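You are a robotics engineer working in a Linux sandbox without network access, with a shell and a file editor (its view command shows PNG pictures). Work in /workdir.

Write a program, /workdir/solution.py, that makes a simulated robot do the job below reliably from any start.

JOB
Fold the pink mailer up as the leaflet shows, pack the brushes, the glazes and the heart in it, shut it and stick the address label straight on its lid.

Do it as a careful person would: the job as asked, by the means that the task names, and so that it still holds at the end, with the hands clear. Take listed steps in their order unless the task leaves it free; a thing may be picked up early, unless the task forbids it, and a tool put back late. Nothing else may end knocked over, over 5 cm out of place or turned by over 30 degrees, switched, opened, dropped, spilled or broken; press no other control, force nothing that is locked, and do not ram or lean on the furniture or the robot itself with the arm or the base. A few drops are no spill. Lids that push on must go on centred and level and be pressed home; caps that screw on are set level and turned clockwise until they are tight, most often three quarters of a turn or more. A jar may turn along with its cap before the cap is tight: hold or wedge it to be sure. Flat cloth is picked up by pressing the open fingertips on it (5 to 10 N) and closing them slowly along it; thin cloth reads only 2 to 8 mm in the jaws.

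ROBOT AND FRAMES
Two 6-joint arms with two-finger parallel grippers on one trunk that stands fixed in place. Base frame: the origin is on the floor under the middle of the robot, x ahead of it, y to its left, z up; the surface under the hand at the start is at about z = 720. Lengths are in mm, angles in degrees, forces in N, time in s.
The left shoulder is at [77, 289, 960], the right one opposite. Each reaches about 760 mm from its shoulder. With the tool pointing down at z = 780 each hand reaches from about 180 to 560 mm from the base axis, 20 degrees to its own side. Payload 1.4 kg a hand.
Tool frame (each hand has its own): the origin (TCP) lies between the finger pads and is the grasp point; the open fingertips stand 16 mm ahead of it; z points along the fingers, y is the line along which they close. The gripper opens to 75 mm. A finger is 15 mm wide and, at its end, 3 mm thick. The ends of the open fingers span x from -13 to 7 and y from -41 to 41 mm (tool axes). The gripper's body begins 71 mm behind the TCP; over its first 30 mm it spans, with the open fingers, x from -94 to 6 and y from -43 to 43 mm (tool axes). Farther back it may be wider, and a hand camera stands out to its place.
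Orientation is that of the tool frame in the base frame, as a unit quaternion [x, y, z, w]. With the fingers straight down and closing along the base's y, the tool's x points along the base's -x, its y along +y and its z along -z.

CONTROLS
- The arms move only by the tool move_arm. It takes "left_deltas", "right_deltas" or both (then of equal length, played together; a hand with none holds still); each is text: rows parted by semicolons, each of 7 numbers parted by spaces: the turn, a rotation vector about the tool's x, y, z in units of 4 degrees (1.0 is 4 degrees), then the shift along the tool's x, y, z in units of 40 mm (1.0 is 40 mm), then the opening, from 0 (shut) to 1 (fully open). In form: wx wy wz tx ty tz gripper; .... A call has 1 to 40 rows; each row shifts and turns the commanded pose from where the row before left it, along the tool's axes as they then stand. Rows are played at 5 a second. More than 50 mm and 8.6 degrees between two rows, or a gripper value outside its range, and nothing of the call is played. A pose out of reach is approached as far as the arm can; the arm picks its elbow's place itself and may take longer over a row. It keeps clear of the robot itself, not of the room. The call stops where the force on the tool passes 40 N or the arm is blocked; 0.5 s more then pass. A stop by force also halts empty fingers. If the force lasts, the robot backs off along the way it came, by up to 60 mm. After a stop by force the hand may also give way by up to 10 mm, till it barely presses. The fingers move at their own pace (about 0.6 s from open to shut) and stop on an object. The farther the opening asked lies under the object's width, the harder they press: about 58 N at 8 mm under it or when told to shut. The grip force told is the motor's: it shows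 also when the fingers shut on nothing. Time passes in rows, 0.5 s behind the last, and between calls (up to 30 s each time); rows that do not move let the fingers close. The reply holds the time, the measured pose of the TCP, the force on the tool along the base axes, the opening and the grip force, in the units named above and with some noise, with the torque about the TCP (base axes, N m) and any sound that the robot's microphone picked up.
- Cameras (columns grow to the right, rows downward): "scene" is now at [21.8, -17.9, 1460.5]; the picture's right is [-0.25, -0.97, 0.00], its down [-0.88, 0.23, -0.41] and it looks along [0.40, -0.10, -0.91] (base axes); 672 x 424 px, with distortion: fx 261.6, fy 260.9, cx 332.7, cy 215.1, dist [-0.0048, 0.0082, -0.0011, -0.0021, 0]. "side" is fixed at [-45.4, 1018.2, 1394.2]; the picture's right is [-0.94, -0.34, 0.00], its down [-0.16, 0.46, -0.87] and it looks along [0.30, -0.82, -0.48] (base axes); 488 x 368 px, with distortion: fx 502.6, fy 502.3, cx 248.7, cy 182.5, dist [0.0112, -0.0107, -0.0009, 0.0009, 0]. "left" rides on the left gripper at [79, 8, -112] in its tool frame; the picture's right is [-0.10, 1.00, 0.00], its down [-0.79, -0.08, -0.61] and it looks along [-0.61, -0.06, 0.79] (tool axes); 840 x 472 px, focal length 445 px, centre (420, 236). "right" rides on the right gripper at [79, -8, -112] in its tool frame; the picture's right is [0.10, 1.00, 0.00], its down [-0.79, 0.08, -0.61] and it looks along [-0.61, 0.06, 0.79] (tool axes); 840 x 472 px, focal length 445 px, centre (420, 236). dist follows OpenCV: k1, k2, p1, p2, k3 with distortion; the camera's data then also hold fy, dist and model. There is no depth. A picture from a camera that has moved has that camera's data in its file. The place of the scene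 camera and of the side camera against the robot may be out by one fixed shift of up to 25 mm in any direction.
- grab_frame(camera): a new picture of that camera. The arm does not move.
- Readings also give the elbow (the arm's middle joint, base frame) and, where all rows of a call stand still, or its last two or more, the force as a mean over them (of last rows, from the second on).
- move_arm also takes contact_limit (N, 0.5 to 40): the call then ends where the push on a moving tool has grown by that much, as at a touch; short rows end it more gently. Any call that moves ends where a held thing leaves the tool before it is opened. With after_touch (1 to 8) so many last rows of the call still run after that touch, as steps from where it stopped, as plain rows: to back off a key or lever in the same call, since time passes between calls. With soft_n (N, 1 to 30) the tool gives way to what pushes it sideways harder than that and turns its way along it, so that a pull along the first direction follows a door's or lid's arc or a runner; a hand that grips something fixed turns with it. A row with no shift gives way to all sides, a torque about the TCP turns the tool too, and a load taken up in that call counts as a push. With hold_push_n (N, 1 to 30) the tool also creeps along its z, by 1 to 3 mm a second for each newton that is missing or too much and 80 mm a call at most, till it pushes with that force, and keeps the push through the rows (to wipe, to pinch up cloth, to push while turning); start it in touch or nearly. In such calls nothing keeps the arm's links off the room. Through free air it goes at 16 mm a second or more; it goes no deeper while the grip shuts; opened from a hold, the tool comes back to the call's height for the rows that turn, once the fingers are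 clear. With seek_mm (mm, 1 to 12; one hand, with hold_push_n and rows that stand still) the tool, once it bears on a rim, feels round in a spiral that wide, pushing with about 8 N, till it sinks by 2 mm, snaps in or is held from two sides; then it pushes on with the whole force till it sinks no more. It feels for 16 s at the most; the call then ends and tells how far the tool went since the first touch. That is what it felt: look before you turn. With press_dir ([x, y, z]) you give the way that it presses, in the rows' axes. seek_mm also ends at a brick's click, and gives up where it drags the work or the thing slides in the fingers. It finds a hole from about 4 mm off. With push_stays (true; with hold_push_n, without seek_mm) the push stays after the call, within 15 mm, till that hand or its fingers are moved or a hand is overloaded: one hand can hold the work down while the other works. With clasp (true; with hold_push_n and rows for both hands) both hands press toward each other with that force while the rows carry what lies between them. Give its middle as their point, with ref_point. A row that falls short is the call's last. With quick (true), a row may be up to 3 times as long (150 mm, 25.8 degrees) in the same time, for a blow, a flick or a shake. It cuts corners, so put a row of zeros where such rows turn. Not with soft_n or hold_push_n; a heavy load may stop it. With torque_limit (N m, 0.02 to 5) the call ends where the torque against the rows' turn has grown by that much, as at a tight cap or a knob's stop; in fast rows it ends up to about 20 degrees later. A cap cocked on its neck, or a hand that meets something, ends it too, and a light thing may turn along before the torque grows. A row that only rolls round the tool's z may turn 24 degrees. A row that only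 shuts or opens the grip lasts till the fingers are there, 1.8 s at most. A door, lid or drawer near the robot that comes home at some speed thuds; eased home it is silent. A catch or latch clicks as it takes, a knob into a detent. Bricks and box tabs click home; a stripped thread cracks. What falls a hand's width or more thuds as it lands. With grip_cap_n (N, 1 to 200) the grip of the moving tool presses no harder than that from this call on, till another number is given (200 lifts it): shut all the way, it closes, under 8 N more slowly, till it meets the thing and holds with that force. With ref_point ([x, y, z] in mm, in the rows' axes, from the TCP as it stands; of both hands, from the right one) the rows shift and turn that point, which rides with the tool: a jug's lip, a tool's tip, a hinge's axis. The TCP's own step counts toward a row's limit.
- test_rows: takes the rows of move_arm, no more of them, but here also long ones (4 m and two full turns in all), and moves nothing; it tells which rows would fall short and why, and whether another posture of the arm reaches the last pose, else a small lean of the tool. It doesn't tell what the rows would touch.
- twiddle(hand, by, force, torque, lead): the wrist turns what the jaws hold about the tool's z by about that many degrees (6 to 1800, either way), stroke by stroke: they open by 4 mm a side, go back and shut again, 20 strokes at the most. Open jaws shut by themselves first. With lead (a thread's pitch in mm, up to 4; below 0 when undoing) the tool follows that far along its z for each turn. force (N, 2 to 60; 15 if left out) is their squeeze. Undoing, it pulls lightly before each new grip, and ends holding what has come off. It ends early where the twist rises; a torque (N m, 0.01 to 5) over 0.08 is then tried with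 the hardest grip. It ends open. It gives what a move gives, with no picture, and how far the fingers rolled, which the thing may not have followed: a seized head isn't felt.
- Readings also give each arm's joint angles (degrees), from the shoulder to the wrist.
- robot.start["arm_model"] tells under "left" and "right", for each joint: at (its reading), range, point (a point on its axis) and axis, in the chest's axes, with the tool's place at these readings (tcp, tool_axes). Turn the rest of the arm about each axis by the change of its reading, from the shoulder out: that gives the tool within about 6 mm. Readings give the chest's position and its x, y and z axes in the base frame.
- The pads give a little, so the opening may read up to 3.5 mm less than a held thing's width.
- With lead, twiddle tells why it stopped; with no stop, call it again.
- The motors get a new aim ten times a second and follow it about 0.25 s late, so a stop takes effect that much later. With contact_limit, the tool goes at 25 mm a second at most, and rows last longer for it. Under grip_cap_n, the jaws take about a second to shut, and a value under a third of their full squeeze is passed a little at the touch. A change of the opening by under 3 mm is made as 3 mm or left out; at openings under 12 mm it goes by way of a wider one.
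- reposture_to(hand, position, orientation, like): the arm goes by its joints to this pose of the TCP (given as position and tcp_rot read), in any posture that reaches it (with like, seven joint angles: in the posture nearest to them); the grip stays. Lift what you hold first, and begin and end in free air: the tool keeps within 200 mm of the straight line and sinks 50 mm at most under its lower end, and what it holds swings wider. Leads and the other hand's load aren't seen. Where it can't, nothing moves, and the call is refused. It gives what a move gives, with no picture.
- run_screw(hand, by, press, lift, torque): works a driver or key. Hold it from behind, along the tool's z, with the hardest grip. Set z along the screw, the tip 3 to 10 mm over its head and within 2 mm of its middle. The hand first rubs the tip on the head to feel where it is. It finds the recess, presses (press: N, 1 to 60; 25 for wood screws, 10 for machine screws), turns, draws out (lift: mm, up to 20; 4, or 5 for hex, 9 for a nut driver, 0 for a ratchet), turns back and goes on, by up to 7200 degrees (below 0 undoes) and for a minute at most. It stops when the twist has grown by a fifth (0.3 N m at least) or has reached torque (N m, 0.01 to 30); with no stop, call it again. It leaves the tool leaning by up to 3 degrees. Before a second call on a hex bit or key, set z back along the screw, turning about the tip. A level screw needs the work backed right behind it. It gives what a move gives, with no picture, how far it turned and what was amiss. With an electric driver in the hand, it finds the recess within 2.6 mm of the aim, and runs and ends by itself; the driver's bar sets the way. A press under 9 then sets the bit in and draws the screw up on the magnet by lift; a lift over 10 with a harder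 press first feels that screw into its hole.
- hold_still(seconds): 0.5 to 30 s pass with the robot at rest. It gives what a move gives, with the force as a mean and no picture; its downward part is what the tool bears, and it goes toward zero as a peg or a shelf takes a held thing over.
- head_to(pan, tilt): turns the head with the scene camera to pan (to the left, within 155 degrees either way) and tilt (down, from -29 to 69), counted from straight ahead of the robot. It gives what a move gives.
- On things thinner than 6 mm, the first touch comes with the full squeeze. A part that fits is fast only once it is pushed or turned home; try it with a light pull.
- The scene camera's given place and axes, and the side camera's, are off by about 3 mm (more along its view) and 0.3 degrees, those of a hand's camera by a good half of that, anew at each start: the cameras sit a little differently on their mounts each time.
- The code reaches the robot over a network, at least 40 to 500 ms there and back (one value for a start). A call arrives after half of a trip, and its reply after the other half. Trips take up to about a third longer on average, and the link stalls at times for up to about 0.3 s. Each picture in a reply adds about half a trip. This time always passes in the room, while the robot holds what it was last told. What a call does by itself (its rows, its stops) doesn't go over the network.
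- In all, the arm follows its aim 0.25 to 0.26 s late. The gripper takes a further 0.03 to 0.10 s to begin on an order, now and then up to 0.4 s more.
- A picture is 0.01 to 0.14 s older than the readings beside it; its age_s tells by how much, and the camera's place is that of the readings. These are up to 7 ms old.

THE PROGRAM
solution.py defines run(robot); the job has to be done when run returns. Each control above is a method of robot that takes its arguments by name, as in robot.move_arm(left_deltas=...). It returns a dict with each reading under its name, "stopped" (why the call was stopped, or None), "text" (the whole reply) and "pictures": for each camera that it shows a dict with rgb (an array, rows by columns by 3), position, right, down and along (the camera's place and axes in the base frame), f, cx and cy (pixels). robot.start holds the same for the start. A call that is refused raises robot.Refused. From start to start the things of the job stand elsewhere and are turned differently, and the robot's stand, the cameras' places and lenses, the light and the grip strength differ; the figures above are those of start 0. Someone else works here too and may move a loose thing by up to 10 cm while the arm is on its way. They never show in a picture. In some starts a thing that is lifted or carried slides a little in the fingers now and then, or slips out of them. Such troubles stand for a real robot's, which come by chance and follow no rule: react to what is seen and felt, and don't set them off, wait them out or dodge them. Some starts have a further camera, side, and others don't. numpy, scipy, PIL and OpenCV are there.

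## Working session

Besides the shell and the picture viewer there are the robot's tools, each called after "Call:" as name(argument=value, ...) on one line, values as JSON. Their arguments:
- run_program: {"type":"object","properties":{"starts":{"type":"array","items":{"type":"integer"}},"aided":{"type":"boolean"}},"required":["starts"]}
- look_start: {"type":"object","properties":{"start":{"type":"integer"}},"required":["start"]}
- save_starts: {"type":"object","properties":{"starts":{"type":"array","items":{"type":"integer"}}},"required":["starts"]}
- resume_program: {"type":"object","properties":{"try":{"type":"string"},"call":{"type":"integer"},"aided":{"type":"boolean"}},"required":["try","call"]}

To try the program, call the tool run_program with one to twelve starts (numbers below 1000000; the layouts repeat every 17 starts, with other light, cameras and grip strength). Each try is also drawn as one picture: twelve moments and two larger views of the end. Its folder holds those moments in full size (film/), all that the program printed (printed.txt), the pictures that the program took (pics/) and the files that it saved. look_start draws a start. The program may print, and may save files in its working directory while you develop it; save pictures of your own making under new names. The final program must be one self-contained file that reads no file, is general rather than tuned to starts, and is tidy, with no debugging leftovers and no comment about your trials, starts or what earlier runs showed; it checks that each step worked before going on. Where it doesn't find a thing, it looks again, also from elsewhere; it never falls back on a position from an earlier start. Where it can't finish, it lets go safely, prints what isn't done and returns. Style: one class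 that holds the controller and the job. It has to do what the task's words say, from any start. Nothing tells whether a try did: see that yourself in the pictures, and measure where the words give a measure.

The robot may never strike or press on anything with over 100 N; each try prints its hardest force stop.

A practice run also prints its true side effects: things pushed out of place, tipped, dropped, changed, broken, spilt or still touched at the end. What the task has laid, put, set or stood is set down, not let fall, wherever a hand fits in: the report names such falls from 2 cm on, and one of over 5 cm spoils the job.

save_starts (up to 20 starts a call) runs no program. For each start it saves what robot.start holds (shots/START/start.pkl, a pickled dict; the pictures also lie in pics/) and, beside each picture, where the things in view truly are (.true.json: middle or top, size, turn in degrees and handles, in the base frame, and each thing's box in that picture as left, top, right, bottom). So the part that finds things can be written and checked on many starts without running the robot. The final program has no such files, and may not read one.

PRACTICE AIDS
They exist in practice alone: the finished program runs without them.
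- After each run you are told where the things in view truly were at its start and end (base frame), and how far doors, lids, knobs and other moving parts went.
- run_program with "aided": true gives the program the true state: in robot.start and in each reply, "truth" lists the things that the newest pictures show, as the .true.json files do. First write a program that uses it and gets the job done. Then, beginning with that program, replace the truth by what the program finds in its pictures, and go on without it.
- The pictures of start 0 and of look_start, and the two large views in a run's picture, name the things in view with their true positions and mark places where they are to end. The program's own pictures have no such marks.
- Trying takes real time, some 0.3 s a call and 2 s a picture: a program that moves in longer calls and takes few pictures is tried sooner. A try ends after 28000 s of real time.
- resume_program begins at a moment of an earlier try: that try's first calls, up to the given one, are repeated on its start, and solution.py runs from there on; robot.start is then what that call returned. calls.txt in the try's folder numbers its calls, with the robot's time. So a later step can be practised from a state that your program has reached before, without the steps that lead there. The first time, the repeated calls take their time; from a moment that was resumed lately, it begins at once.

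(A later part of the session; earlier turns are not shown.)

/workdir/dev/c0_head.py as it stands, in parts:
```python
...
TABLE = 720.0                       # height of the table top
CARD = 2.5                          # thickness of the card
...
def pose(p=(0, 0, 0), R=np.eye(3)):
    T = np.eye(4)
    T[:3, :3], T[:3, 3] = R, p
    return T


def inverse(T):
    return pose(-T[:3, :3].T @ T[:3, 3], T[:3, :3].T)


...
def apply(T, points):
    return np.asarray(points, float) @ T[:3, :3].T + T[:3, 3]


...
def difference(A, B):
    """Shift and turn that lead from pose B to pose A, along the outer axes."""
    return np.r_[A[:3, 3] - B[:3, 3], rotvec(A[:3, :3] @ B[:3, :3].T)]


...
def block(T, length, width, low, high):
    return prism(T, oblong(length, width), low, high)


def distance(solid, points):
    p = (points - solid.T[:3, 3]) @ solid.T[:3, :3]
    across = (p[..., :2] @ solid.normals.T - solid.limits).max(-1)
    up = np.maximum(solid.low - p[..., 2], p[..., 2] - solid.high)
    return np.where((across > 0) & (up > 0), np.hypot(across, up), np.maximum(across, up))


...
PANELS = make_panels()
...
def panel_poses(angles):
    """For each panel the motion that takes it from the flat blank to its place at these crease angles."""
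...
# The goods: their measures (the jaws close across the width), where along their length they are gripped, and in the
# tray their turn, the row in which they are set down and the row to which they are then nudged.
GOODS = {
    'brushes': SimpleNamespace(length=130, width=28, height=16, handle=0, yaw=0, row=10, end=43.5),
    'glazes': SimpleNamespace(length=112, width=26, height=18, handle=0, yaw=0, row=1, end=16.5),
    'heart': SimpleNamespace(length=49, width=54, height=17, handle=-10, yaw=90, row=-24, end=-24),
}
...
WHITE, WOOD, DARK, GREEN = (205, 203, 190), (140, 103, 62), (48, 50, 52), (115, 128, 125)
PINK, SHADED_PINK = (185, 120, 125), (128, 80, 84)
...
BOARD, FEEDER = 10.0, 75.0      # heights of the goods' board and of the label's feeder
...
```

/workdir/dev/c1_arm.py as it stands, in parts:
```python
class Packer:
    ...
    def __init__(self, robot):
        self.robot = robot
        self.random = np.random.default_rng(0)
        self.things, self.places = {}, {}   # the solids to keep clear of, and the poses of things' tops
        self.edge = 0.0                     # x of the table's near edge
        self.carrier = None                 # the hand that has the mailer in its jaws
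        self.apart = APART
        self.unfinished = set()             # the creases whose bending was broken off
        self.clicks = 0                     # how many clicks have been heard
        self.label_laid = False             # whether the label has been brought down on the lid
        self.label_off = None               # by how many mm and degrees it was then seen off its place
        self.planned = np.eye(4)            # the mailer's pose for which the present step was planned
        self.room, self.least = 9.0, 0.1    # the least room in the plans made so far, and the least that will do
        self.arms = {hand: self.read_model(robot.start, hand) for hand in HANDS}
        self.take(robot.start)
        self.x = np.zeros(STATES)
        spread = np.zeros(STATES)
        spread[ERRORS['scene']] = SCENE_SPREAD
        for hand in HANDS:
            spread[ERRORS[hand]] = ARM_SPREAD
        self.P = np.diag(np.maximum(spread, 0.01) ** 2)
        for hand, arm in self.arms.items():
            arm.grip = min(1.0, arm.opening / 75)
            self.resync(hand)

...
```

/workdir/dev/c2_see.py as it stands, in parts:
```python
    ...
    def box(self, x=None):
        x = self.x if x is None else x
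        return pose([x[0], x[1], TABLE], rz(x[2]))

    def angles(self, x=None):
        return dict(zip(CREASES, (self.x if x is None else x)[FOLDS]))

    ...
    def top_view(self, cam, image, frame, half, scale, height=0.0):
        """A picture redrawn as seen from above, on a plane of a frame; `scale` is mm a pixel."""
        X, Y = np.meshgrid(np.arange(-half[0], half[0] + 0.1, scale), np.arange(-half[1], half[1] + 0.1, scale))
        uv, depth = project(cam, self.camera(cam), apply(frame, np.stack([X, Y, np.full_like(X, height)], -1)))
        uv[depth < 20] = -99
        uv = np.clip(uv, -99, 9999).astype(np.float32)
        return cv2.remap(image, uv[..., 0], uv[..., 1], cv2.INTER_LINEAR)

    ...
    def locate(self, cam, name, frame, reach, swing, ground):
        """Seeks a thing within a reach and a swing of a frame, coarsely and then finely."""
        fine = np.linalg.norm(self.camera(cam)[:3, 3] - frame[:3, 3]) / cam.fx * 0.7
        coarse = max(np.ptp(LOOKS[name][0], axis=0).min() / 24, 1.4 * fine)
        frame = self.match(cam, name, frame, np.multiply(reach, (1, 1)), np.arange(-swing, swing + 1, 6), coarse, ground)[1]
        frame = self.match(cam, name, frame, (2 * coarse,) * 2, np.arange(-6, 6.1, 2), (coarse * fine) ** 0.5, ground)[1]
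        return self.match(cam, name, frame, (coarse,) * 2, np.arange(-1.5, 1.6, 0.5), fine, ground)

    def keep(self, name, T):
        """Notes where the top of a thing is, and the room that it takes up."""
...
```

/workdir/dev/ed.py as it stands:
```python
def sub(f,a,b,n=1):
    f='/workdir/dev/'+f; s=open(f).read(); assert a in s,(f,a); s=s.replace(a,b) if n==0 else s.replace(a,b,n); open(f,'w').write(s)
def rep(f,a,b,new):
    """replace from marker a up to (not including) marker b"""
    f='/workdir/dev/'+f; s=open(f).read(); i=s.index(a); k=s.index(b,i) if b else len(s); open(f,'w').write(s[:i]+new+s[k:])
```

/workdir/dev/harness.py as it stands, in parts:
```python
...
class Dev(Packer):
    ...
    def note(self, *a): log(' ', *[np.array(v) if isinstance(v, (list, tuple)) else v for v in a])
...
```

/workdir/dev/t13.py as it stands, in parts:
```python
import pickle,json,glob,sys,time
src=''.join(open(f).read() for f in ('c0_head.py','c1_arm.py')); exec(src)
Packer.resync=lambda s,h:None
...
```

```bash
cd /workdir; sed -n 300,580p dev/c5_fold.py
```

```text
        def plan(u, v, angle, flip, askew, tipped):
            pads = pose([u, v, CARD / 2], rz(angle) @ ry(90) @ rz(90 if flip > 0 else -90))
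            tool = pose([2, 0, 10 - TIP])
            over = frames[0] @ pads @ nudge([0, 0, 0, tipped, 0, askew]) @ tool
            return [over @ pose([0, 0, -45]), over] + [frame @ pads @ tool for frame in frames[1:]]

        stages = [dict(opening=PINCH)] * 2 + [
            dict(opening=CARD, touch='card', folds=state, ignore=[name, *ignore]) for state in states]
        return plan(*self.choose(hand, plan, [*self.pads(hand, name), (-1, 0, 1), (-40, 0, 40), (-20, 0, 20)], stages))

    @staticmethod
    def pads(hand, name):
        """The ranges of place and direction, in the flat blank, in which the fingers can take a panel."""
        s = SIDE.get(name.split()[0], SIDE[hand])
        across, along, heading = {
            'back ear': ((133, 136, 139), (88, 96, 103), np.multiply((-30, 15, 70), s) + 90 + 90 * s),
            'front ear': ((130, 136, 140), (-108, -104, -100), (40, 90, 140)),
            'front': ((25, 45, 55), (-114, -110, -106), (50, 90, 130)),
            'flap': ((-20, 35, 58), (276, 282, 286), (-125, -90, -55))}[name.split(maxsplit=1)[-1]]
        return np.sort(np.multiply(across, s)), along, np.sort(heading)

    def pinch(self, hand, name, path):
        """Takes a panel between the fingers, from the first pose of a path on."""
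        self.move(hand, path[1], step=8)
        self.move(hand, path[2], opening=10, ramp=True, step=4, swing=6)
        self.settle(hand, tries=1)
        self.move(hand, opening=0)
        self.say('pinched', hand)
        if not 0.6 < self.arms[hand].opening < 6:
            raise Failed(f'the fingers missed the {name}')

    def unpinch(self, hand):
        self.move(hand, opening=24, push=[0, 0, 0], firm=False)
        self.move(hand, self.arms[hand].goal @ pose([0, 0, -45]), step=10, firm=False)

    def swing(self, hand, name, states, rests):
        """Bends a front ear or the flap far round by its faces, and back to about where it will rest."""
        path = self.pinch_path(hand, name, states, ['front'] * ('ear' in name))
        avoid = self.occupied(hand, path, PINCH)
        if name == 'flap':
            holder = self.wall_hold(OTHER[hand], states[::3], avoid)
        else:
            holder = self.floor_hold(OTHER[hand], states[::2], avoid, (0, 90, 160))
        yield
        path = self.approach(hand, path, PINCH)
        self.hold(holder)
        self.unfinished.add(name)
        self.pinch(hand, name, path)
        for state, T in zip(states[1:], path[3:]):
            self.move(hand, T, step=8, swing=6)
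            self.say('swing %d' % state[name], hand)
            if state[name] == max(other[name] for other in states):
                self.take(self.robot.hold_still(seconds=4 if name == 'flap' else 25))
                self.unfinished.discard(name)
        self.unpinch(hand)
        self.expect(rests, 5)
        self.rest(hand)
        self.let_go(holder.hand)
        self.watch(name)

    def fold_front_ear(self, hand):
        name, front = hand + ' front ear', self.angles()['front']
        angles = [a for a in (35, 70, 100, 130) if a > self.angles()[name] - 25]
        return self.swing(hand, name, [{name: a, 'front': max(front, 86)} for a in (*angles, 162, 125, 94)], {name: 94})

    def handles(self):
        """The hands, and the standing panels, by which the mailer can be dragged."""
        folds = self.angles()
        if self.carrier:
            return [(self.carrier, None)]
        if max(folds['left outer'], folds['right outer']) > 80:
            return [(hand, 'front') for hand in HANDS if folds['lid'] < 30]
        return [(hand, side + ' back ear') for hand, side in (('right', 'right'), ('left', 'left'), ('right', 'left'), ('left', 'right'))
                if folds[side + ' back ear'] > 70]

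    def drag(self, way, hand, name):
        """Slides the mailer along a way by a standing panel or, without one, by what the hand holds already."""
        arm, boxes = self.arms[hand], [self.box(place) for place in way]
        if name:
            path = self.pinch_path(hand, name, [{'box': box} for box in boxes])
        else:
            path = [box @ inverse(boxes[0]) @ arm.goal for box in boxes[:1] * 2 + boxes]
            self.choose(hand, lambda _: path[3:], [(0, 0, 0)], [dict(opening=CARD, ignore=PANELS)] * 3)
        yield
        push = arm.push
        if name:
            path = self.approach(hand, path, PINCH)
            self.pinch(hand, name, path)
        self.move(hand, push=[0, 0, 0])
        self.move(hand, *path[3:], step=10, swing=3)
        self.settle(hand)
        self.x[BOX] += way[-1] - way[0]
        self.say('dragged', hand)
        if name:
            self.unpinch(hand)
            self.rest(hand)
        else:
            self.move(hand, push=push)
        self.loosen(4, 2)
        self.watch()

    def raise_back(self, hand, peak=88, rest=None):
        """Raises the back wall by one of its ears, lets it back to where it would rest, and keeps hold of that ear.

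        At the most the wall goes a little short of upright, so that a side wall can pass in front of the lid's wing.
        """
        name, begun = hand + ' back ear', self.angles()['back']
        angles = [*np.linspace(begun, peak, 5), *[rest] * bool(rest)]
        path = self.pinch_path(hand, name, [{'back': angle, name: 92} for angle in angles])
        holder = self.floor_hold(OTHER[hand], [{}, {'back': 45}, {'back': 90}],
                                 self.occupied(hand, path + [self.arms[hand].goal], PINCH), (110, 150, 165), 10)
        yield self.occupied(hand, path[-1:], CARD)
        pinned, self.carrier = self.carrier, None
        if pinned:
            self.hold(holder)
            self.unpinch(hand)
            self.expect({'back': 26, name: 93}, 4)
        path = self.approach(hand, path, PINCH)
        if not pinned:
            self.hold(holder)
        self.pinch(hand, name, path)
        self.move(hand, *path[3:7], push=[0, 0, -2], step=6)
        self.say('raised', hand)
        if rest:
            self.move(hand, path[5], path[7], step=6)
        self.expect({'back': rest or peak - 4, name: 92}, 3)
        self.carrier, self.arms[hand].retreat = hand, [] if rest else path[5:2:-1]
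        self.let_go(holder.hand)
        self.watch('back')

    def astride(self, hand, along, height, lean, flip=-1):
        """The pose with one finger on each side of a rolled side wall, leaning toward the front."""
        s = SIDE[hand]
        R = ry(s * lean) @ DOWN @ rz(180 * (s * flip < 0))
        return self.crease(hand + ' outer') @ pose([-s * along, -3.5, height], R) @ pose([-1.5, 0, -TIP])

    def roll_plan(self, hand, avoid):
        """One finger curls a side wall over its ears; the other one then backs the outer wall.

        A wall that is curled already is stood up by the backing finger. Returns poses, openings and pushes.
        """
        outer, top, inner = WALL[hand][:3]
        frame, s, begun = self.crease(outer), SIDE[hand], [self.angles()[name] for name in (outer, top, inner)]
        curl, curled = np.maximum(CURL[:, :3], begun), sum(begun) > 115
        if curled:
            curl[:5, 0] = np.linspace(begun[0] - 4, 85, 5)
        states = [{outer: a, top: b, inner: c, 'back': 86} for a, b, c in curl]
        contacts = [self.contact(inner, state, [(229.3 * s, 50 * s), (229.3 * s, -50 * s)]) for state in states]
        spots = [apply(inverse(frame), c.ends.mean(0) - (61 - reach) * c.out) for c, reach in zip(contacts, CURL[:, 3])]
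        pushes = [c.way * across - c.out * along for c, (across, along) in zip(contacts, CURL[:, 5:])]
        pushes[0] = frame[:3, :3] @ [0, -1.5, -1.5]
        if curled:
            pushes[:5] = [-frame[:3, 1]] * 5

        def layout(first_along, lean, last_lean, roll, most):
            for k, (_, y, z) in enumerate(spots):
                wall = CARD / 2 + 38 / np.tan(np.radians(max(curl[k][0], 1)))
                tilt = min(most, np.degrees(np.arctan2(max(z - 42, 0), wall - y)))
                gap = min(75, (wall - y) / np.cos(np.radians(tilt)))
                if k < 5:
                    tilt = tilt if curled else np.interp(k, (0, 3), (roll, most))
                    gap = 72 if curled else gap if k == 4 else CURL[k, 4]
                R = rx(-tilt) @ ry(s * np.interp(k, (0, 5), (lean, last_lean))) @ DOWN @ rz(180 * (s > 0))
                along, across = -s * np.interp(k, (0, 4), (first_along, 26)), rx(-tilt)[:, 1] * gap
                tip = pose([along, y, z], R) @ pose([-1.5, 0, -TIP])
                if curled and k < 5:
                    tip = pose(rx(curl[k][0]) @ [along, 40, -CARD / 2] - across, R) @ pose([-1.5, 0, -TIP])
                elif k < 3:
                    tip = inverse(frame) @ self.touching(contacts[k], 0.5 + along / 100, frame[:3, :3] @ R)
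                yield frame @ pose(across / 2) @ tip, gap

        def plan(*values):
            poses = [T for T, _ in layout(*values)]
            if not curled:
                poses[0] = pose([0, 0, TABLE - apply(poses[0], SHUT_TIP)[:, 2].min()]) @ poses[0]
            near = pose(frame[:3, :3] @ ([0, 8, 0] if curled else [0, 17, 3])) @ poses[0]
            return [near @ pose([0, 0, -35]), near, *poses, self.astride(hand, 28, 10, 47)]

        gaps = np.where(curled & (np.arange(9) < 5), 72, CURL[:, 4])
        stages = [dict(opening=gaps[k], touch='card' if k else 'all', folds=states[k], ignore=WALL[hand]) for k in (0, 0, *range(9))]
        stages.append(dict(opening=13, touch='card', folds=states[-1], ignore=[*WALL[hand], 'front']))
        ranges = [(-10, 20, 30), (-30, 10, 45), (15, 38, 48), (15, 45, 52), (50, 58, 62)]
        values = self.choose(hand, plan, ranges, stages, avoid=avoid)
        return plan(*values), [gap for _, gap in layout(*values)], pushes, states

    def roll(self, hand):
        """Rolls a side wall over its ears till its tabs click, while the other hand holds the back wall up or the floor down."""
        other, first = OTHER[hand], len(self.unrolled()) == 2
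        raising = self.raise_back(other) if first else iter([None])
        planned, gaps, pushes, states = self.roll_plan(hand, next(raising))
        holder = None if first else self.floor_hold(other, states[::6], self.occupied(hand, planned, 50), (20, 50, 70), 16, 30)
        yield
        next(raising, None)
        path = self.approach(hand, planned, gaps[0])
        if holder:
            self.hold(holder)
        self.move(hand, path[1], step=6)
        self.settle(hand, tries=2)
        self.move(hand, pose([0, 0, -3]) @ path[1], push=pushes[0] * [0, 0, 1])
        for k, (gap, push) in enumerate(zip(gaps, pushes)):
            self.move(hand, path[2 + k], opening=gap * (k < 8), ramp=True, push=push, step=7, firm=False)
            self.say('roll %d' % k, hand)
            if k < 5 and np.linalg.norm(self.miss(hand)) > 20:
                break
            if k == 3:
                self.expect({name: states[k][name] for name in WALL[hand][:3]}, 10)
                if self.refit(self.shot('scene'), []):
                    path = self.shifted(planned)
                self.say('refit')
            if first and k == 6:
                crease = self.crease('back')
                self.move(other, crease @ pose(R=rx(8)) @ inverse(crease) @ self.arms[other].goal, step=3)
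                self.say('upright', other)
        self.take(self.robot.hold_still(seconds=0.5))
        self.say('squeezed', hand)
        if not (4 < self.arms[hand].opening < 22 and self.seat(hand)):
            self.expect({hand + ' outer': 45, hand + ' top': 30, hand + ' inner': 65}, 10)
            raise Failed(f'the tabs of the {hand} wall do not click')
        self.expect({name: 90 for name in WALL[hand]}, 1.5)
        self.expect({'front': 87, 'back': 87}, 1.5)
        self.arms[other].retreat = []
        self.withdraw(hand)
        if holder:
            self.let_go(other)
        self.recover()

    def withdraw(self, hand):
        """Takes a hand off whatever it holds or presses, and away. What it carries is set down first."""
        arm = self.arms[hand]
        if arm.retreat:
            self.move(hand, *arm.retreat, push=[0, 0, 0], step=6, firm=False)
            self.expect({'back': 40}, 5)
        if len(arm.cargo) and arm.opening > 15:
            depth = apply(arm.goal, [0, 0, TIP])[2] - TABLE
            self.move(hand, pose([0, 0, -depth]) @ arm.goal, step=5, firm=False, contact_limit=8)
        self.move(hand, opening=min(75, arm.opening + 22), push=[0, 0, 0], firm=False, grip_cap_n=200)
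        arm.bearing, arm.cargo, arm.retreat = np.array([1.5, 0, TIP]), np.zeros((0, 4)), []
        self.carrier = None if self.carrier == hand else self.carrier
        ways = [pose([0, 0, up]) @ arm.goal @ pose([0, 0, -back])
                for back, up in ((0, 0), (55, 0), (45, 30), (20, 55), (0, 70), (90, 0), (70, 50), (30, 90), (0, 120))]
        q, margin = self.true_joints(hand, np.array(ways))
        room = np.minimum(self.clearance(hand, q, arm.grip * 75), margin / 3)
        self.move(hand, ways[np.minimum(room, 1.5).argmax()], step=10, firm=False)
        self.rest(hand)

    def seat(self, hand):
        """Slides down over a rolled wall and presses its ridge with the body of the hand, till the tabs click.

        The tops of the ears lock under the ridge by friction, so the hand works them down by swaying from side to side.
        """
        arm, after = self.arms[hand], 5
        self.move(hand, opening=15, firm=False)
        self.move(hand, self.astride(hand, 26, 22, 45), push=[0, 0, -6], step=4, swing=2, firm=False)
        self.say('mid', hand)
        self.move(hand, self.astride(hand, 28, 10, 47), step=3, firm=False)
        self.say('deep', hand)
        arm.bearing, clicks = np.array([6, 0, -55.0]), self.clicks
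        self.move(hand, push=[0, 0, -14], firm=False)
        self.say('pressed', hand)
        for stroke in range(40):
            if stroke % 8 == 0 and self.clicks == clicks:
                down = arm.push[2] - np.clip(22 + stroke / 5 - arm.force[2], -5, 7)
                self.move(hand, opening=13, push=[0, 0, down], firm=False)
                self.move(hand, opening=0, grip_cap_n=200, firm=False)
                self.say('knead', hand)
            sway = self.box()[:3, 0] * 10 * (-1) ** stroke
            self.move(hand, push=sway + [0, 0, min(arm.push[2], -10)], grip_cap_n=10, firm=False)
            self.say('sway', hand)
            after -= self.clicks > clicks
            if after == 0:
                break
        self.move(hand, opening=13, push=arm.push * [0, 0, 1], grip_cap_n=200, firm=False)
        self.say('seated', hand)
        return self.clicks > clicks
```

```bash
cd /workdir; cat dev/c6_lid.py dev/c7_pack.py dev/c9_job.py
```

```text
    # ------------------------------------------------------------ the lid

    def fold_wing(self, hand):
        """One finger curls a wing forward; the other one then backs the lid, and the two overfold the crease."""
        s, name = SIDE[hand], hand + ' wing'
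        frame = self.crease(name) @ pose(R=rz(90 * s))      # x to the right, y up the lid, z toward the tray
        # The wing's angle, the front fingertip's place outside the crease and before the lid, the opening.
        curl = [(0, 36, -14, 20), (10, 36, 12, 30), (35, 30, 34, 45), (60, 19, 42, 55), (90, 0, 40, 52),
                (112, -15, 32, 42), (132, -26, 25, 30), (152, -30, 17, 19.5)]

        def plan(height, lean, askew):
            R = rx(-90) @ rz(90 - 90 * s + s * askew) @ ry(lean) @ DOWN
            poses = [frame @ pose([s * out, 122 + height, ahead], R) @ pose([-7, s * gap / 2, -TIP])
                     for _, out, ahead, gap in curl]
            return [pose(frame[:3, :3] @ [s * 30, 30, -5]) @ poses[0], *poses, pose(frame[:3, :3] @ [s * 50, 20, 0]) @ poses[3]]

        stages = [dict(opening=gap, touch='card', folds={name: angle}, ignore=[name, 'lid'])
                  for angle, _, _, gap in (curl[0], *curl, curl[3])]
        path = plan(*self.choose(hand, plan, [(58, 64, 72), (42, 55, 70), (-4, 2, 18)], stages))
        holder = self.floor_hold(OTHER[hand], [{}, {name: 90}, {name: 150}], self.occupied(hand, path, 50), (-10, 25, 60), 12, 30)
        yield
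        path = self.approach(hand, path, curl[0][3])
        self.hold(holder)
        for T, (angle, _, _, gap) in zip(path[1:], curl):
            self.move(hand, T, opening=gap, ramp=True, push=frame[:3, 0] * -s * 1.5 * (angle > 50), step=7, firm=False)
            if angle == 0:
                self.settle(hand, tries=1)
            self.say('wing %d' % angle, hand)
        self.take(self.robot.hold_still(seconds=3))
        self.say('held', hand)
        for k in (6, 5, 4):
            self.move(hand, path[1 + k], opening=curl[k][3], ramp=True, push=[0, 0, 0], step=10, firm=False)
        self.move(hand, path[-1], step=12)
        self.expect({name: 86}, 5)
        self.rest(hand)
        self.let_go(holder.hand)
        self.watch(name)

    def fold_flap(self, hand):
        states = ((20, 0), (50, -16), (75, -32), (100, -48), (122, -60), (148, -72), (118, -55), (85, -38))
        return self.swing(hand, 'flap', [{'flap': flap, 'lid': lid} for flap, lid in states], {'flap': 81, 'lid': -32})

    def shut_lid(self, hand):
        """Takes lid and flap between the jaws, bends the flap in past the front wall and presses the lid home."""
        s, open_at = SIDE[hand], 90 - self.angles()['lid']

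        def heading(angle):
            return np.array([0, -np.cos(np.radians(angle)), np.sin(np.radians(angle))])

        def spots(rise, bend):
            """The crease of the flap, and where the fingertips bear on the lid and on the flap."""
            edge = np.array([0, 59, 64.25]) + 114.5 * heading(rise)
            return (edge, edge - (27 if rise < 40 else 22) * heading(rise) + CARD / 2 * heading(rise + 90),
                    edge + 32 * heading(rise - bend) + CARD / 2 * heading(rise - bend + 90))

        steps = []      # the rear fingertip's place, the hand's lean toward the front, the opening, the creases
        for rise, behind in ((open_at, 12), ((open_at + 82) / 2, 2), (82, 1)) if open_at > 75 else ():
            steps.append((spots(rise, 80)[0] + 22 * heading(-100) + [0, behind, 0], 8, 75, rise, 80))
        steps += [(spots(rise, 80)[1], lean, 75, rise, 80) for rise, lean in ((64, -2), (50, -6), (38, 0))
                  if rise < max(open_at + 8, 40)]
        for rise, bend in ((38, 88), (38, 101), (37, 113), (36, 124), (28, 123), (21, 118)):
            _, rear, front = spots(rise, bend)
            lean = np.degrees(np.arctan2(*(rear - front)[:0:-1]))
            steps.append((rear, lean, np.linalg.norm(rear - front), rise, bend))
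        steps += [(spots(rise, 90)[1], lean, gap, rise, 98)
                  for rise, lean, gap in ((19, 18, 50), (16, 4, 62), (8, 2, 64), (1, 2, 64))]

        def plan(across, outward):
            poses = [self.box() @ pose(rear + [s * across, 0, 0], rx(lean) @ ry(s * outward) @ rz(90 + 90 * s) @ DOWN)
                     @ pose([-1.5, s * gap / 2, -TIP]) for rear, lean, gap, _, _ in steps]
            return [poses[0] @ pose([0, 0, -70]), *poses]

        stages = [dict(opening=gap, touch='card', folds={'lid': 90 - rise, 'flap': bend}, ignore=['lid', 'flap'])
                  for _, _, gap, rise, bend in (steps[0], *steps)]
        path = plan(*self.choose(hand, plan, [(10, 30, 45), (0, 20, 35)], stages))
        holder = self.wall_hold(OTHER[hand], [stage['folds'] for stage in stages[1::3]], self.occupied(hand, path[::2], 75))
        if self.handles():
            self.label_plan('right')    # the mailer cannot be slid once it is shut
        yield
        path = self.approach(hand, path, 75)
        self.hold(holder)
        for T, (_, _, gap, rise, bend) in zip(path[1:], steps):
            push = heading(rise - 90) * (rise < 100) + heading(rise - bend - 90) * (bend - 80) / 16 * (rise > 20)
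            self.move(hand, T, opening=gap, ramp=True, step=7, firm=False, push=self.box()[:3, :3] @ push)
            if rise == open_at or 30 < rise < 40:
                self.settle(hand, within=2, tries=2)
            self.say('shut %d %d' % (rise, bend), hand)
        self.move(hand, push=[0, 0, -12])
        self.say('pressed', hand)
        self.move(hand, push=[0, 0, 0])
        self.move(hand, pose([0, 0, 55]) @ self.arms[hand].goal, step=10)
        self.expect(SHUT, 3)
        self.let_go(holder.hand)
        self.check_lid(hand)

    def check_lid(self, hand):
        """Sees from the side how far the lid is down."""
        self.rest(hand)
        for hand in (hand, OTHER[hand]):
            with suppress(Failed):
                cam = self.look(hand, apply(self.box(), [0, 0, 70]), self.box()[:3, :3] @ [-SIDE[hand], 0, -0.6], (200, 240, 330))
                self.rest(hand)
                if self.refit(cam, ['lid', 'flap']):
                    self.say('lid checked')
                    return
        self.watch('lid')

    # ------------------------------------------------------------ packing

    def packed(self, name):
        """Whether a thing was last seen in the tray, clear of where the wings and the flap come down."""
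        good = GOODS[name]
        outline = disc(good.length / 2) if name == 'heart' else oblong(good.length, good.width - 2)
        X, Y, _ = apply(inverse(self.box()) @ self.places[name], np.c_[outline, 0 * outline[:, 0]]).T
        return np.abs(X).max() < 86 and -55 < Y.min() and Y.max() < 63

    def find(self, hand, name):
        """Seeks a thing that is not where it was: from the head, and then with a hand's camera from several places."""
        self.rest(hand)
        if self.seek(self.watch(), name, 330, 180):
            return
        last = self.places[name][:3, 3]
        for point in (last, *(last + rz(angle) @ [90, 0, 0] for angle in (0, 120, 240)), self.box()[:3, 3]):
            with suppress(Failed):
                if self.seek(self.look_down(hand, point), name, 130 + np.linalg.norm(point - last), 180):
                    return
        raise Failed(f'the {name} cannot be found')

    @staticmethod
    def grip_on(good, lean, roll, flip):
        """The tool's pose in the frame of a thing's top, with the fingertips just above what it lies on."""
        grip = pose([good.handle, 0, 0], rx(roll) @ rz(180 * (flip > 0)) @ ry(-lean) @ DOWN) @ pose([1, 0, 6 - TIP])
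        tips = apply(grip, [(x, y * (good.width / 2 + 5), TIP) for x in (-4, 7) for y in (-1, 1)])
        return pose([0, 0, 3.5 - good.height - tips[:, 2].min()]) @ grip

    def carry_plan(self, hand, name, target, ranges, merit=None, first=0):
        """The grip on a thing, and its next place, that suit both the picking up and, from stage 3, the setting down."""
        good, wide = GOODS[name], min(GOODS[name].width + 22, 75)

        def plan(*values):
            grip = self.grip_on(good, *values[:3])
            A, B = self.places[name] @ grip, target(*values[3:]) @ grip
            return [A @ VIEW, pose([0, 0, 30]) @ A, A, pose([0, 0, 85]) @ B, B][first:]

        stages = [dict(opening=wide), dict(opening=wide, ignore=[name]), dict(opening=wide, touch='all', ignore=[name, 'board']),
                  dict(opening=good.width), dict(opening=good.width + 7, touch='all', ignore=['floor', name])]
        ranges = [(-45, 15, 65), (-28, 0, 28), (-1, 0, 1), *ranges]
        values = self.choose(hand, plan, ranges, stages[first:], merit, jumps=(0, -1))
        self.planned = self.box()
        return self.grip_on(good, *values[:3]), target(*values[3:])

    def pack_plan(self, hand, name, first=0):
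        """How a thing is carried into the tray."""
        good = GOODS[name]

        def target(around):
            return self.box() @ pose([0, good.row, CARD + good.height], rz(good.yaw + 180 * (around > 0)))

        return self.carry_plan(hand, name, target, [(-1, 0, 1)], first=first)

    def fetch_plan(self, hand, name):
        """How a thing is carried to a free and handy place on the table."""
        good = GOODS[name]
        solids = [block(self.box(), 200, 122, 0, 65), *(solid for key, solid in self.things.items() if key != name)]
        rim = rim_points(oblong(good.length, good.width), 10)[0] - [0, 0, good.height - 3]

        def target(x, y, yaw):
            return pose([x, -SIDE[hand] * y, TABLE + good.height], rz(yaw))

        def merit(*values):
            points = apply(target(*values[3:]), rim)
            return min(points[:, 0].min() - self.edge, *(distance(solid, points).min() - 15 for solid in solids)) / 25

        return self.carry_plan(hand, name, target, [(350, 420, 500), (60, 220, 460), (-180, 0, 180)], merit)

    def pick(self, hand, name, make_plan):
        """Picks a thing up from where the hand's camera sees it. Returns the grip on it and its next place."""
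        arm, good = self.arms[hand], GOODS[name]
        for _ in range(5):
            grip, place = make_plan(hand, name)
            planned = self.places[name]
            self.go(hand, planned @ grip @ VIEW, min(good.width + 22, 75))
            if not self.seek(self.shot(hand), name, 35, 18):
                self.find(hand, name)
            elif np.abs(difference(self.places[name], planned)).max() < 14:
                break
        else:
            raise Failed(f'the {name} cannot be made out')
        T = self.places[name] @ grip
        self.move(hand, pose([0, 0, 24]) @ T, step=10)
        self.settle(hand, tries=2)
        self.move(hand, T, step=6)
        self.settle(hand, tries=1)
        self.move(hand, opening=0, grip_cap_n=12)
        self.say('gripped', hand)
        if not -6 < arm.opening - good.width < 5:
            raise Failed(f'the fingers missed the {name}')
        del self.things[name]
        along = np.linspace(-1, 1, 7) * (good.length - good.width) / 2
        arm.cargo = np.c_[apply(inverse(grip), [(x, 0, -good.height / 2) for x in along]), np.full(7, good.width / 2)]
        self.move(hand, pose([0, 0, 30]) @ T, step=8)
        return grip, place

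    def put(self, hand, name, T):
        """Sets down what a hand has carried to above a pose."""
        arm, good = self.arms[hand], GOODS[name]
        self.say('carried', hand)
        if arm.opening < good.width - 8:
            raise Failed(f'the {name} slipped out of the fingers')
        self.move(hand, pose([0, 0, 24]) @ T, step=10)
        self.settle(hand, tries=2)
        self.move(hand, T, step=5)
        self.move(hand, push=[0, 0, -2])
        self.say('set', hand)
        self.move(hand, opening=good.width + 7, push=[0, 0, 0], grip_cap_n=200)
        arm.cargo = np.zeros((0, 4))
        self.move(hand, pose([0, 0, 24]) @ T, step=6)

    def fetch(self, hand, name):
        """Moves a thing to a handier place first, unless one grip suits both where it lies and the tray."""
        self.room = 9.0
        with suppress(Failed):
            self.pack_plan(hand, name)
            if self.room > 0.45:
                return
        grip, place = self.pick(hand, name, self.fetch_plan)
        self.go(hand, pose([0, 0, 50]) @ place @ grip)
        self.put(hand, name, place @ grip)
        self.keep(name, place)

    def pack(self, hand, name):
        """Sets a thing down in the tray and nudges it back into its row."""
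        arm, good = self.arms[hand], GOODS[name]
        self.pack_plan(hand, name, first=3)
        yield
        self.fetch(hand, name)
        grip, place = self.pick(hand, name, self.pack_plan)
        path = self.approach(hand, [pose([0, 0, z]) @ place @ grip for z in (85, 24, 0)], None)
        self.put(hand, name, path[2])
        back, T = self.box()[:3, 1], pose([0, 0, 2]) @ path[2]
        if good.end > good.row:
            first, last = -good.width / 2 - 12, good.end - good.width / 2 - good.row - 4
            spread = 2 * max(last + good.row - 10, 0)
            self.move(hand, pose(first * back) @ path[1], opening=0, step=10)
            self.move(hand, pose(first * back) @ T, step=8)
            self.move(hand, pose((last - spread / 2) * back) @ T, opening=spread, ramp=True, step=4)
            self.settle(hand, tries=1)
            self.say('nudged', hand)
            self.move(hand, pose(-6 * back + [0, 0, 2]) @ arm.goal, step=6)
        self.move(hand, pose([0, 0, 65]) @ arm.goal, step=12)
        self.places[name] = pose((good.end - good.row) * back) @ path[2] @ inverse(grip)
        cam = self.look_down(hand, self.places[name][:3, 3])
        if not (self.refit(cam, ()) and self.seek(cam, name, 30, 18)):
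            self.find(hand, name)
        self.say('packed')

    # ------------------------------------------------------------ the job

    def recover(self, *creases):
        """Takes both hands away and sees how the mailer and these creases stand."""
        for hand in sorted(HANDS, key=lambda hand: hand == self.carrier):
            self.withdraw(hand)
        self.loosen(10, 5)
        self.watch(*creases)

    def until_done(self, what, todo, make_step, wish, creases=(), tries=6):
        """Repeats a step until `todo` no longer names any hands that it is left to."""
        for _ in range(tries):
            if not todo():
                break
            try:
                self.perform(make_step, todo(), wish)
            except Failed as trouble:
                self.note('TROUBLE', what, trouble, where(trouble))
                self.recover(*creases)
            self.say('STEP ' + what)
        if todo():
            raise Failed(what + ' did not work')
        self.mark(what.replace(' ', '_'))

    def bend(self, panel, least, make_step, wish):
        """Repeats a step until a panel in the middle, or the two of its kind, stay bent by this much."""
        creases = {hand: panel if panel in PANELS else f'{hand} {panel}' for hand in HANDS}
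        self.until_done(f'bending the {panel} by {least} degrees',
                        lambda: [hand for hand, name in creases.items() if self.angles()[name] < least or name in self.unfinished],
                        make_step, wish, sorted(set(creases.values())))

    def unrolled(self):
        return [hand for hand in HANDS if self.angles()[hand + ' outer'] < 80]

    def fold_walls(self):
        """Rolls both side walls; one hand holds the mailer while the other one works."""
        for _ in range(8):
            todo = self.unrolled()
            if not todo:
                break
            try:
                if len(todo) == 1:
                    self.perform(self.roll, todo, 'second wall')
                elif self.angles()['back'] < 20 and not self.carrier:
                    self.perform(lambda hand: self.raise_back(hand, 64, 30), HANDS, 'back')
                else:
                    self.perform(self.roll, [OTHER[self.carrier]] if self.carrier else todo, 'first wall')
            except Failed as trouble:
                self.note('TROUBLE walls', trouble, where(trouble))
                self.recover(*['back'] * (len(todo) == 2), *[f'{hand} {part}' for hand in todo for part in ('outer', 'inner')])
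            self.say('STEP roll')
            self.mark('wall%d' % len(self.unrolled()))
        if self.unrolled():
            raise Failed('rolling the side walls did not work')
        self.mark('tray')

    def fold(self):
        self.bend('back ear', 80, self.fold_back_ear, 'ear')
        self.bend('front', 38, self.raise_front, 'front')
        self.bend('front', 66, self.overfold_front, 'front')
        self.bend('front ear', 80, self.fold_front_ear, 'ear')
        self.bend('inner', 9, self.lift_inner_wall, 'side')
        self.fold_walls()
        self.bend('wing', 74, self.fold_wing, 'lid')
        self.bend('flap', 68, self.fold_flap, 'lid')

    def fill(self):
        for name in GOODS:
            self.until_done('packing the ' + name,
                            lambda: [] if self.packed(name) else ['left' if self.places[name][1, 3] > -60 else 'right'],
                            lambda hand: self.pack(hand, name), 'lid')
            del self.things[name]
        self.rest(*HANDS)

    def shut(self):
        self.bend('lid', 80, self.shut_lid, 'lid')

    def label(self):
        self.until_done('laying the label', lambda: [] if self.label_laid else ['right'], self.stick_label, 'lid', tries=3)
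        self.until_done('pressing the label on', lambda: [] if self.label_off else HANDS, self.press_label, 'lid', tries=2)
        if self.label_off[0] > 10 or self.label_off[1] > 5:
            print('The label is stuck %.0f mm and %.0f degrees off its place.' % self.label_off)

    def work(self):
        steps = [('find the things', self.survey), ('fold the mailer', self.fold), ('pack the goods', self.fill),
                 ('shut the lid', self.shut), ('stick the label on', self.label)]
        try:
            while steps:
                steps[0][1]()
                steps.pop(0)
        except (Failed, self.robot.Refused) as trouble:
            print(f'Stopped: {trouble}. Not done:', ', '.join(name for name, _ in steps))
            for hand in HANDS:
                with suppress(Failed, self.robot.Refused):
                    self.withdraw(hand)
        else:
            print('The mailer is folded, packed, shut and labelled.')


def run(robot):
    Packer(robot).work()
```

```bash
cd /workdir; sed -n 175,323p dev/c2_see.py; cat dev/fmap.py
```

```text
        return np.float32(np.where(cam.pink > 0.17, 1.0, np.where(cam.light > 60, -1.0, 0.0)) * (1 - cam.hidden))

    def search_mailer(self, cam, swing):
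        """Seeks the mailer, folded as it is, over the whole table and within a swing of its turn."""
        frame, half, scale = pose([400, 0, TABLE]), (620, 780), 5.0
        view, poses = self.top_view(cam, self.votes(cam), frame, half, scale), panel_poses(self.angles())
        eye, best = self.camera(cam)[:3, 3] - self.box()[:3, 3], (-1.0, None)
        for yaw in self.x[2] + np.arange(-swing, swing + 1, 3):
            shape = np.zeros((141, 141), np.uint8)
            for name, panel in PANELS.items():
                p = apply(pose(R=rz(yaw)) @ poses[name], [(*corner, 0) for corner in panel[3]])
                corners = (p + (p - eye) * p[:, 2:] / (eye[2] - p[:, 2:]))[:, :2] / scale + 70
                cv2.fillPoly(shape, [np.round(corners * 8).astype(np.int32)], 1, shift=3)
            shape = np.float32(2.0 * shape - cv2.dilate(shape, np.ones((9, 9))))
            _, score, _, (u, v) = cv2.minMaxLoc(cv2.matchTemplate(view, shape / np.abs(shape).sum(), cv2.TM_CCORR))
            best = max(best, (score, [400 - half[0] + (u + 70) * scale, -half[1] + (v + 70) * scale, wrap(yaw)]))
        self.note('searched', best[0], best[1])
        for i, spread in enumerate((12, 12, 3)):
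            self.assume(i, best[1][i], spread)
        return best[0] > 0.3

    def gauge(self, cam, name):
        """Corrects a crease's angle if another one fits the pink in a picture better. Returns whether it did."""
        T, votes, folds = inverse(self.box()) @ self.camera(cam), self.votes(cam), self.angles()
        angles = np.arange(*SPANS.get(name.split()[-1], (0, 111)), 4.0)
        fit = np.array([(votes * self.silhouette(cam, T, panel_poses({**folds, name: a}))).sum() for a in angles])
        panel = 2500 * (cam.fx / np.linalg.norm(T[:3, 3])) ** 2
        likely = angles[fit >= fit.max() - 15 - 0.2 * min(np.ptp(fit), panel)]
        self.note('gauge', name, 'expected %.0f' % folds[name], 'likely', likely[[0, -1]], 'range %.0f' % np.ptp(fit))
        wrong = np.abs(likely - folds[name]).min() > 4
        if wrong:
            self.expect({name: angles[fit.argmax()]}, 6)
        return wrong

    # ------------------------------------------------------------ finding the other things

    @staticmethod
    def paint(look, yaw, scale, slant, ground):
        """A thing as it is redrawn from above, and the area to compare. `slant` is where its sides show."""
        size = int(np.linalg.norm(look[0], axis=1).max() / scale) + 1
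        image, area = np.full((2 * size + 1, 2 * size + 1, 3), ground, np.uint8), np.zeros((2 * size + 1,) * 2, np.uint8)

        def fill(canvas, outline, colour, shift=0.0):
            corners = (outline @ rz(yaw)[:2, :2].T + shift) / scale + size
            cv2.fillPoly(canvas, [np.round(corners * 16).astype(np.int32)], colour, cv2.LINE_8, 4)

        fill(area, look[0], 1)
        for outline, colour, height in look[1:]:
            for depth in np.arange(0, height, scale):
                fill(image, outline, np.multiply(colour, 0.6 if sum(colour) > 200 else 0.8).tolist(), slant * depth)
        for outline, colour, _ in look[1:]:
            fill(image, outline, colour)
        return cv2.GaussianBlur(image.astype(np.float32), (0, 0), 0.8), area.astype(np.float32)

    def match(self, cam, name, frame, reach, yaws, scale, ground):
        """The best likeness of a thing whose top lies in the plane of a frame, and its pose there."""
        eye = apply(inverse(frame), self.camera(cam)[:3, 3])
        half = (np.linalg.norm(LOOKS[name][0], axis=1).max() // scale + 1 + np.ceil(np.divide(reach, scale))) * scale
        seen = np.float32(self.top_view(cam, 1 - cam.hidden, frame, half, scale) > 0.99)
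        view = (self.top_view(cam, cam.rgb, frame, half, scale) - 128) * seen[..., None]
        channels, squares, best = cv2.split(view), (view ** 2).sum(-1), (-1.0, frame)

        def sums(image, template):
            return cv2.matchTemplate(image, template, cv2.TM_CCORR).astype(float)

        for yaw in yaws:
            image, area = self.paint(LOOKS[name], yaw, scale, eye[:2] / eye[2], ground)
            image = (image - image[area > 0].mean(0)) * area[..., None]
            count = np.maximum(sums(seen, area), 1)
            view_sum = np.array([sums(channel, area) for channel in channels])
            image_sum = np.array([sums(seen, channel) for channel in cv2.split(image)])
            both = sums(view, image) - (view_sum * image_sum).sum(0) / count
            view_spread = sums(squares, area) - (view_sum ** 2).sum(0) / count
            image_spread = sums(seen, (image ** 2).sum(-1)) - (image_sum ** 2).sum(0) / count
            whole = (image ** 2).sum()
            score = both / np.sqrt(np.maximum(view_spread, 0.15 * whole) * np.maximum(image_spread, 0.7 * whole))
            v, u = np.unravel_index(score.argmax(), score.shape)
            if score[v, u] > best[0]:
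                shift = (np.array([u, v]) - (np.array(score.shape[::-1]) - 1) / 2) * scale
                best = (score[v, u], frame @ pose([*shift, 0], rz(yaw)))
        return best

    def locate(self, cam, name, frame, reach, swing, ground):
        """Seeks a thing within a reach and a swing of a frame, coarsely and then finely."""
        fine = np.linalg.norm(self.camera(cam)[:3, 3] - frame[:3, 3]) / cam.fx * 0.7
        coarse = max(np.ptp(LOOKS[name][0], axis=0).min() / 24, 1.4 * fine)
        frame = self.match(cam, name, frame, np.multiply(reach, (1, 1)), np.arange(-swing, swing + 1, 6), coarse, ground)[1]
        frame = self.match(cam, name, frame, (2 * coarse,) * 2, np.arange(-6, 6.1, 2), (coarse * fine) ** 0.5, ground)[1]
        return self.match(cam, name, frame, (coarse,) * 2, np.arange(-1.5, 1.6, 0.5), fine, ground)

    def keep(self, name, T):
        """Notes where the top of a thing is, and the room that it takes up."""
        self.places[name] = T
        if name in GOODS:
            self.things[name] = block(T, GOODS[name].length, GOODS[name].width, -GOODS[name].height, 0)
        elif name == 'leaflet':
            self.things[name] = prism(T @ pose(R=rx(-25)), oblong(440, 300, 150), -200, 310)
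        else:
            self.things[name] = prism(T, *{'board': (oblong(174, 244), -BOARD, 0), 'label': (oblong(56, 82), -4, 3),
                                           'feeder': (oblong(124, 122, 45), -FEEDER, 0)}[name])

    def find_things(self, cam):
        """Finds the furnishings, the board, the goods and the feeder in a picture of the whole table."""
        view = self.top_view(cam, cam.rgb * (1 - cam.hidden[..., None]), pose([550, 0, TABLE]), (350, 900), 5.0)
        x, y, light = np.arange(200, 901, 5), np.arange(-900, 901, 5), view.mean(-1)
        green = (view[..., 1] - view[..., 0]) / (light + 8)
        table, wood = (green > 0) & (light > 60), (green < -0.1) & (view[..., 2] < 0.9 * view[..., 1])
        middle, far = np.abs(y) < 450, x > 450
        off = (table[middle].sum(0) < 0.15 * wood[middle].sum(0)) & (x < 450)
        self.edge = x[off].max(initial=0) + 5
        bare = table[:, far].sum(1) < 0.1 * (light[:, far] > 0).sum(1)
        for hand, s in SIDE.items():
            side = np.abs(y[bare & (-s * y > 400)]).min(initial=900) + 30
            self.things[hand + ' furniture'] = block(pose([800, -s * (side + 300), 0]), 800, 600, 0, 900 if s < 0 else 2000)
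        for name, centre, top, reach, swing, ground in (
                ('leaflet', (720, 0), 0, (300, 250), 42, GREEN), ('feeder', (420, -420), FEEDER, 280, 66, GREEN),
                ('glazes', (450, 330), BOARD + GOODS['glazes'].height, 330, 180, WOOD)):
            score, T = self.locate(cam, name, pose([*centre, TABLE + top], rz(-90)), reach, swing, ground)
            self.note('found', name, '%.2f' % score, T[:3, 3])
            if score < 0.5:
                return False
            self.keep(name, T)
        self.keep('label', self.places['feeder'])
        board = pose([0, 0, -GOODS['glazes'].height]) @ self.places['glazes']
        self.keep('board', self.locate(cam, 'board', board, 60, 18, GREEN)[1])
        for name, y in (('brushes', 75), ('heart', -75)):
            self.keep(name, board @ pose([0, y, GOODS[name].height], rz(-90 * (name == 'heart'))))
            self.seek(cam, name, 60, 180)
        return True

    def ground(self, point):
        """The height over the table, and the colour, of what lies under a point."""
        if (np.abs(apply(inverse(self.box()), point)[:2]) < (98, 62)).all():
            return CARD, SHADED_PINK
        return (BOARD, WOOD) if distance(self.things['board'], np.array([*point[:2], TABLE + 1])) < 0 else (0, GREEN)

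    def seek(self, cam, name, reach, swing):
        """Looks in a picture for one of the goods, within a reach of where it was. Returns whether it is there."""
        last, found = self.places[name], [(0.0, None)]
        for height, colour in {self.ground(last[:3, 3])} if reach < 100 else {(CARD, SHADED_PINK), (BOARD, WOOD), (0, GREEN)}:
            frame = pose([0, 0, TABLE + height + GOODS[name].height - last[2, 3]]) @ last
            score, T = self.locate(cam, name, frame, reach, swing, colour)
            found.append((score - 0.15 * (self.ground(T[:3, 3])[0] != height), T))
        score, T = max(found, key=lambda entry: entry[0])
        self.note('seek', cam.name, name, '%.2f' % score, T is not None and difference(T, last)[[0, 1, 5]])
        if score < (0.5 if reach < 50 else 0.6):
            return False
        self.keep(name, T)
        return True
exec(open('/workdir/dev/fake.py').read())
LOGFILE[0]=open('/dev/null','w')
E={'left back ear':98,'right back ear':98}; F={**E,'front':82}; FE={**F,'left front ear':94,'right front ear':94}
IN={**FE,'left inner':16,'right inner':16}
def wall(h): return {n:90 for n in WALL[h]}
TR={**wall('left'),**wall('right'),'front':89,'back':89}
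STEPS={'bear':({},lambda j:j.fold_back_ear('left')),'pry':(E,lambda j:j.raise_front('left')),'over':({**E,'front':47},lambda j:j.overfold_front('left')),
 'fear':(F,lambda j:j.fold_front_ear('left')),'inner':(FE,lambda j:j.lift_inner_wall('left')),'back':(IN,lambda j:j.raise_back('left',64,30)),
 'first':({**IN,'back':30},lambda j:j.roll('left')),'second':({**IN,**wall('right'),'front':87,'back':87},lambda j:j.roll('left')),
 'wing':(TR,lambda j:j.fold_wing('left')),'flap':({**TR,'left wing':86,'right wing':86},lambda j:j.fold_flap('left'))}
j=offline(8); j.things={}; j.edge=0
for h in HANDS: j.arms[h].goal=j.rest_pose(h)
for name in sys.argv[1:]:
    folds,mk=STEPS[name]; j.x[FOLDS]=[folds.get(n,0) for n in CREASES]
    print(name,'(left hand); columns yaw -135 -120 -105 -90 -75 -60 -45 for y=-160 | -60 | 40')
    for x in (340,380,420,460):
        print(x,' | '.join(' '.join('%2s'%(('%d'%(min(r,1.9)*10)) if r>0 else '.') for r in [j.rehearse(mk(j),np.array([x,y,a],float),0.1) for a in range(-135,-44,15)]) for y in (-160,-60,40)),flush=True)
```

```bash
cd /workdir/dev; cat > /tmp/p1.py <<'EOF'
from ed import *
sub('c0_head.py','''# tray their turn, the row in which they are set down and the row to which they are then nudged.''',
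'''# tray their turn, the row in which they are set down, the row to which they are then nudged and the line to stay behind.''')
sub('c0_head.py','row=10, end=43.5)','row=10, end=43.5, line=26)')
sub('c0_head.py','row=1, end=16.5)','row=1, end=16.5, line=1)')
sub('c0_head.py','row=-24, end=-24)','row=-24, end=-24, line=-55)')
sub('c1_arm.py','''        self.edge = 0.0 ''','''        self.stowed = {}                    # the poses, in the mailer's frame, of the goods that lie in the tray
        self.leeway = 0.0                   # how far the thing that is being packed may stay short of its row
        self.edge = 0.0 ''')
sub('c2_see.py','''        if name in GOODS:
            self.things[name] = block(T, GOODS[name].length, GOODS[name].width, -GOODS[name].height, 0)
''','''        self.stowed.pop(name, None)
        if name in GOODS and self.over_tray(T[:3, 3]):
            self.stowed[name] = inverse(self.box()) @ T
            self.things.pop(name, None)
        elif name in GOODS:
            self.things[name] = block(T, GOODS[name].length, GOODS[name].width, -GOODS[name].height, 0)
''')
rep('c2_see.py','    def ground(self, point):','        self.keep(name, T)\n        return True\n','''    def place_of(self, name):
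        """The pose of a thing's top, as it was last seen; what lies in the tray goes along with it."""
        return self.box() @ self.stowed[name] if name in self.stowed else self.places[name]

    def over_tray(self, point):
        return (np.abs(apply(inverse(self.box()), point)[:2]) < (98, 62)).all()

    def ground(self, point):
        """The height over the table, and the colour, of what lies under a point."""
        if self.over_tray(point):
            return CARD, SHADED_PINK
        return (BOARD, WOOD) if distance(self.things['board'], np.array([*point[:2], TABLE + 1])) < 0 else (0, GREEN)

    def seek(self, cam, name, reach, swing, centre=None):
        """Looks in a picture for one of the goods, within a reach of a centre or of where it was. Returns whether it is there."""
        last, found = self.place_of(name), [(0.0, None)]
        centre = last[:3, 3] if centre is None else centre
        for height, colour in {self.ground(centre)} if reach < 100 else {(CARD, SHADED_PINK), (BOARD, WOOD), (0, GREEN)}:
            frame = pose([*centre[:2], TABLE + height + GOODS[name].height], last[:3, :3])
            score, T = self.locate(cam, name, frame, reach, swing, colour)
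            found.append((score - 0.15 * (self.ground(T[:3, 3])[0] != height) - (T[0, 3] < self.edge - 10), T))
        score, T = max(found, key=lambda entry: entry[0])
        self.note('seek', cam.name, name, '%.2f' % score, T is not None and difference(T, last)[[0, 1, 5]])
        if score < (0.45 if reach < 50 else 0.55):
            return False
        self.keep(name, T)
        return True
''')
sub('c2_see.py','''        view = (self.top_view(cam, cam.rgb, frame, half, scale) - 128) * seen[..., None]
''','''        for panel, T in panel_poses(self.angles()).items() if name in GOODS else ():
            p = apply(inverse(frame) @ self.box() @ T, [(*corner, 0) for corner in PANELS[panel][3]])
            if p[:, 2].max() > 0:
                high = np.clip(p[:, 2:], 0, 0.9 * eye[2])
                corners = (p + (p - eye) * high / (eye[2] - high))[:, :2]
                cv2.fillPoly(seen, [np.round((corners + half) / scale).astype(np.int32)], 0)
        view = (self.top_view(cam, cam.rgb, frame, half, scale) - 128) * seen[..., None]
''')
EOF
cat ed.py; grep -n "def top_view" -A10 c2_see.py
```

```text
def sub(f,a,b,n=1):
    f='/workdir/dev/'+f; s=open(f).read(); assert a in s,(f,a); s=s.replace(a,b) if n==0 else s.replace(a,b,n); open(f,'w').write(s)
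def rep(f,a,b,new):
    """replace from marker a up to (not including) marker b"""
    f='/workdir/dev/'+f; s=open(f).read(); i=s.index(a); k=s.index(b,i) if b else len(s); open(f,'w').write(s[:i]+new+s[k:])
164:    def top_view(self, cam, image, frame, half, scale, height=0.0):
165-        """A picture redrawn as seen from above, on a plane of a frame; `scale` is mm a pixel."""
166-        X, Y = np.meshgrid(np.arange(-half[0], half[0] + 0.1, scale), np.arange(-half[1], half[1] + 0.1, scale))
167-        uv, depth = project(cam, self.camera(cam), apply(frame, np.stack([X, Y, np.full_like(X, height)], -1)))
168-        uv[depth < 20] = -99
169-        uv = np.clip(uv, -99, 9999).astype(np.float32)
170-        return cv2.remap(image, uv[..., 0], uv[..., 1], cv2.INTER_LINEAR)
171-
172-    @staticmethod
173-    def votes(cam):
174-        """1 where a picture shows pink, -1 where it clearly shows something else, 0 where that is open."""
```

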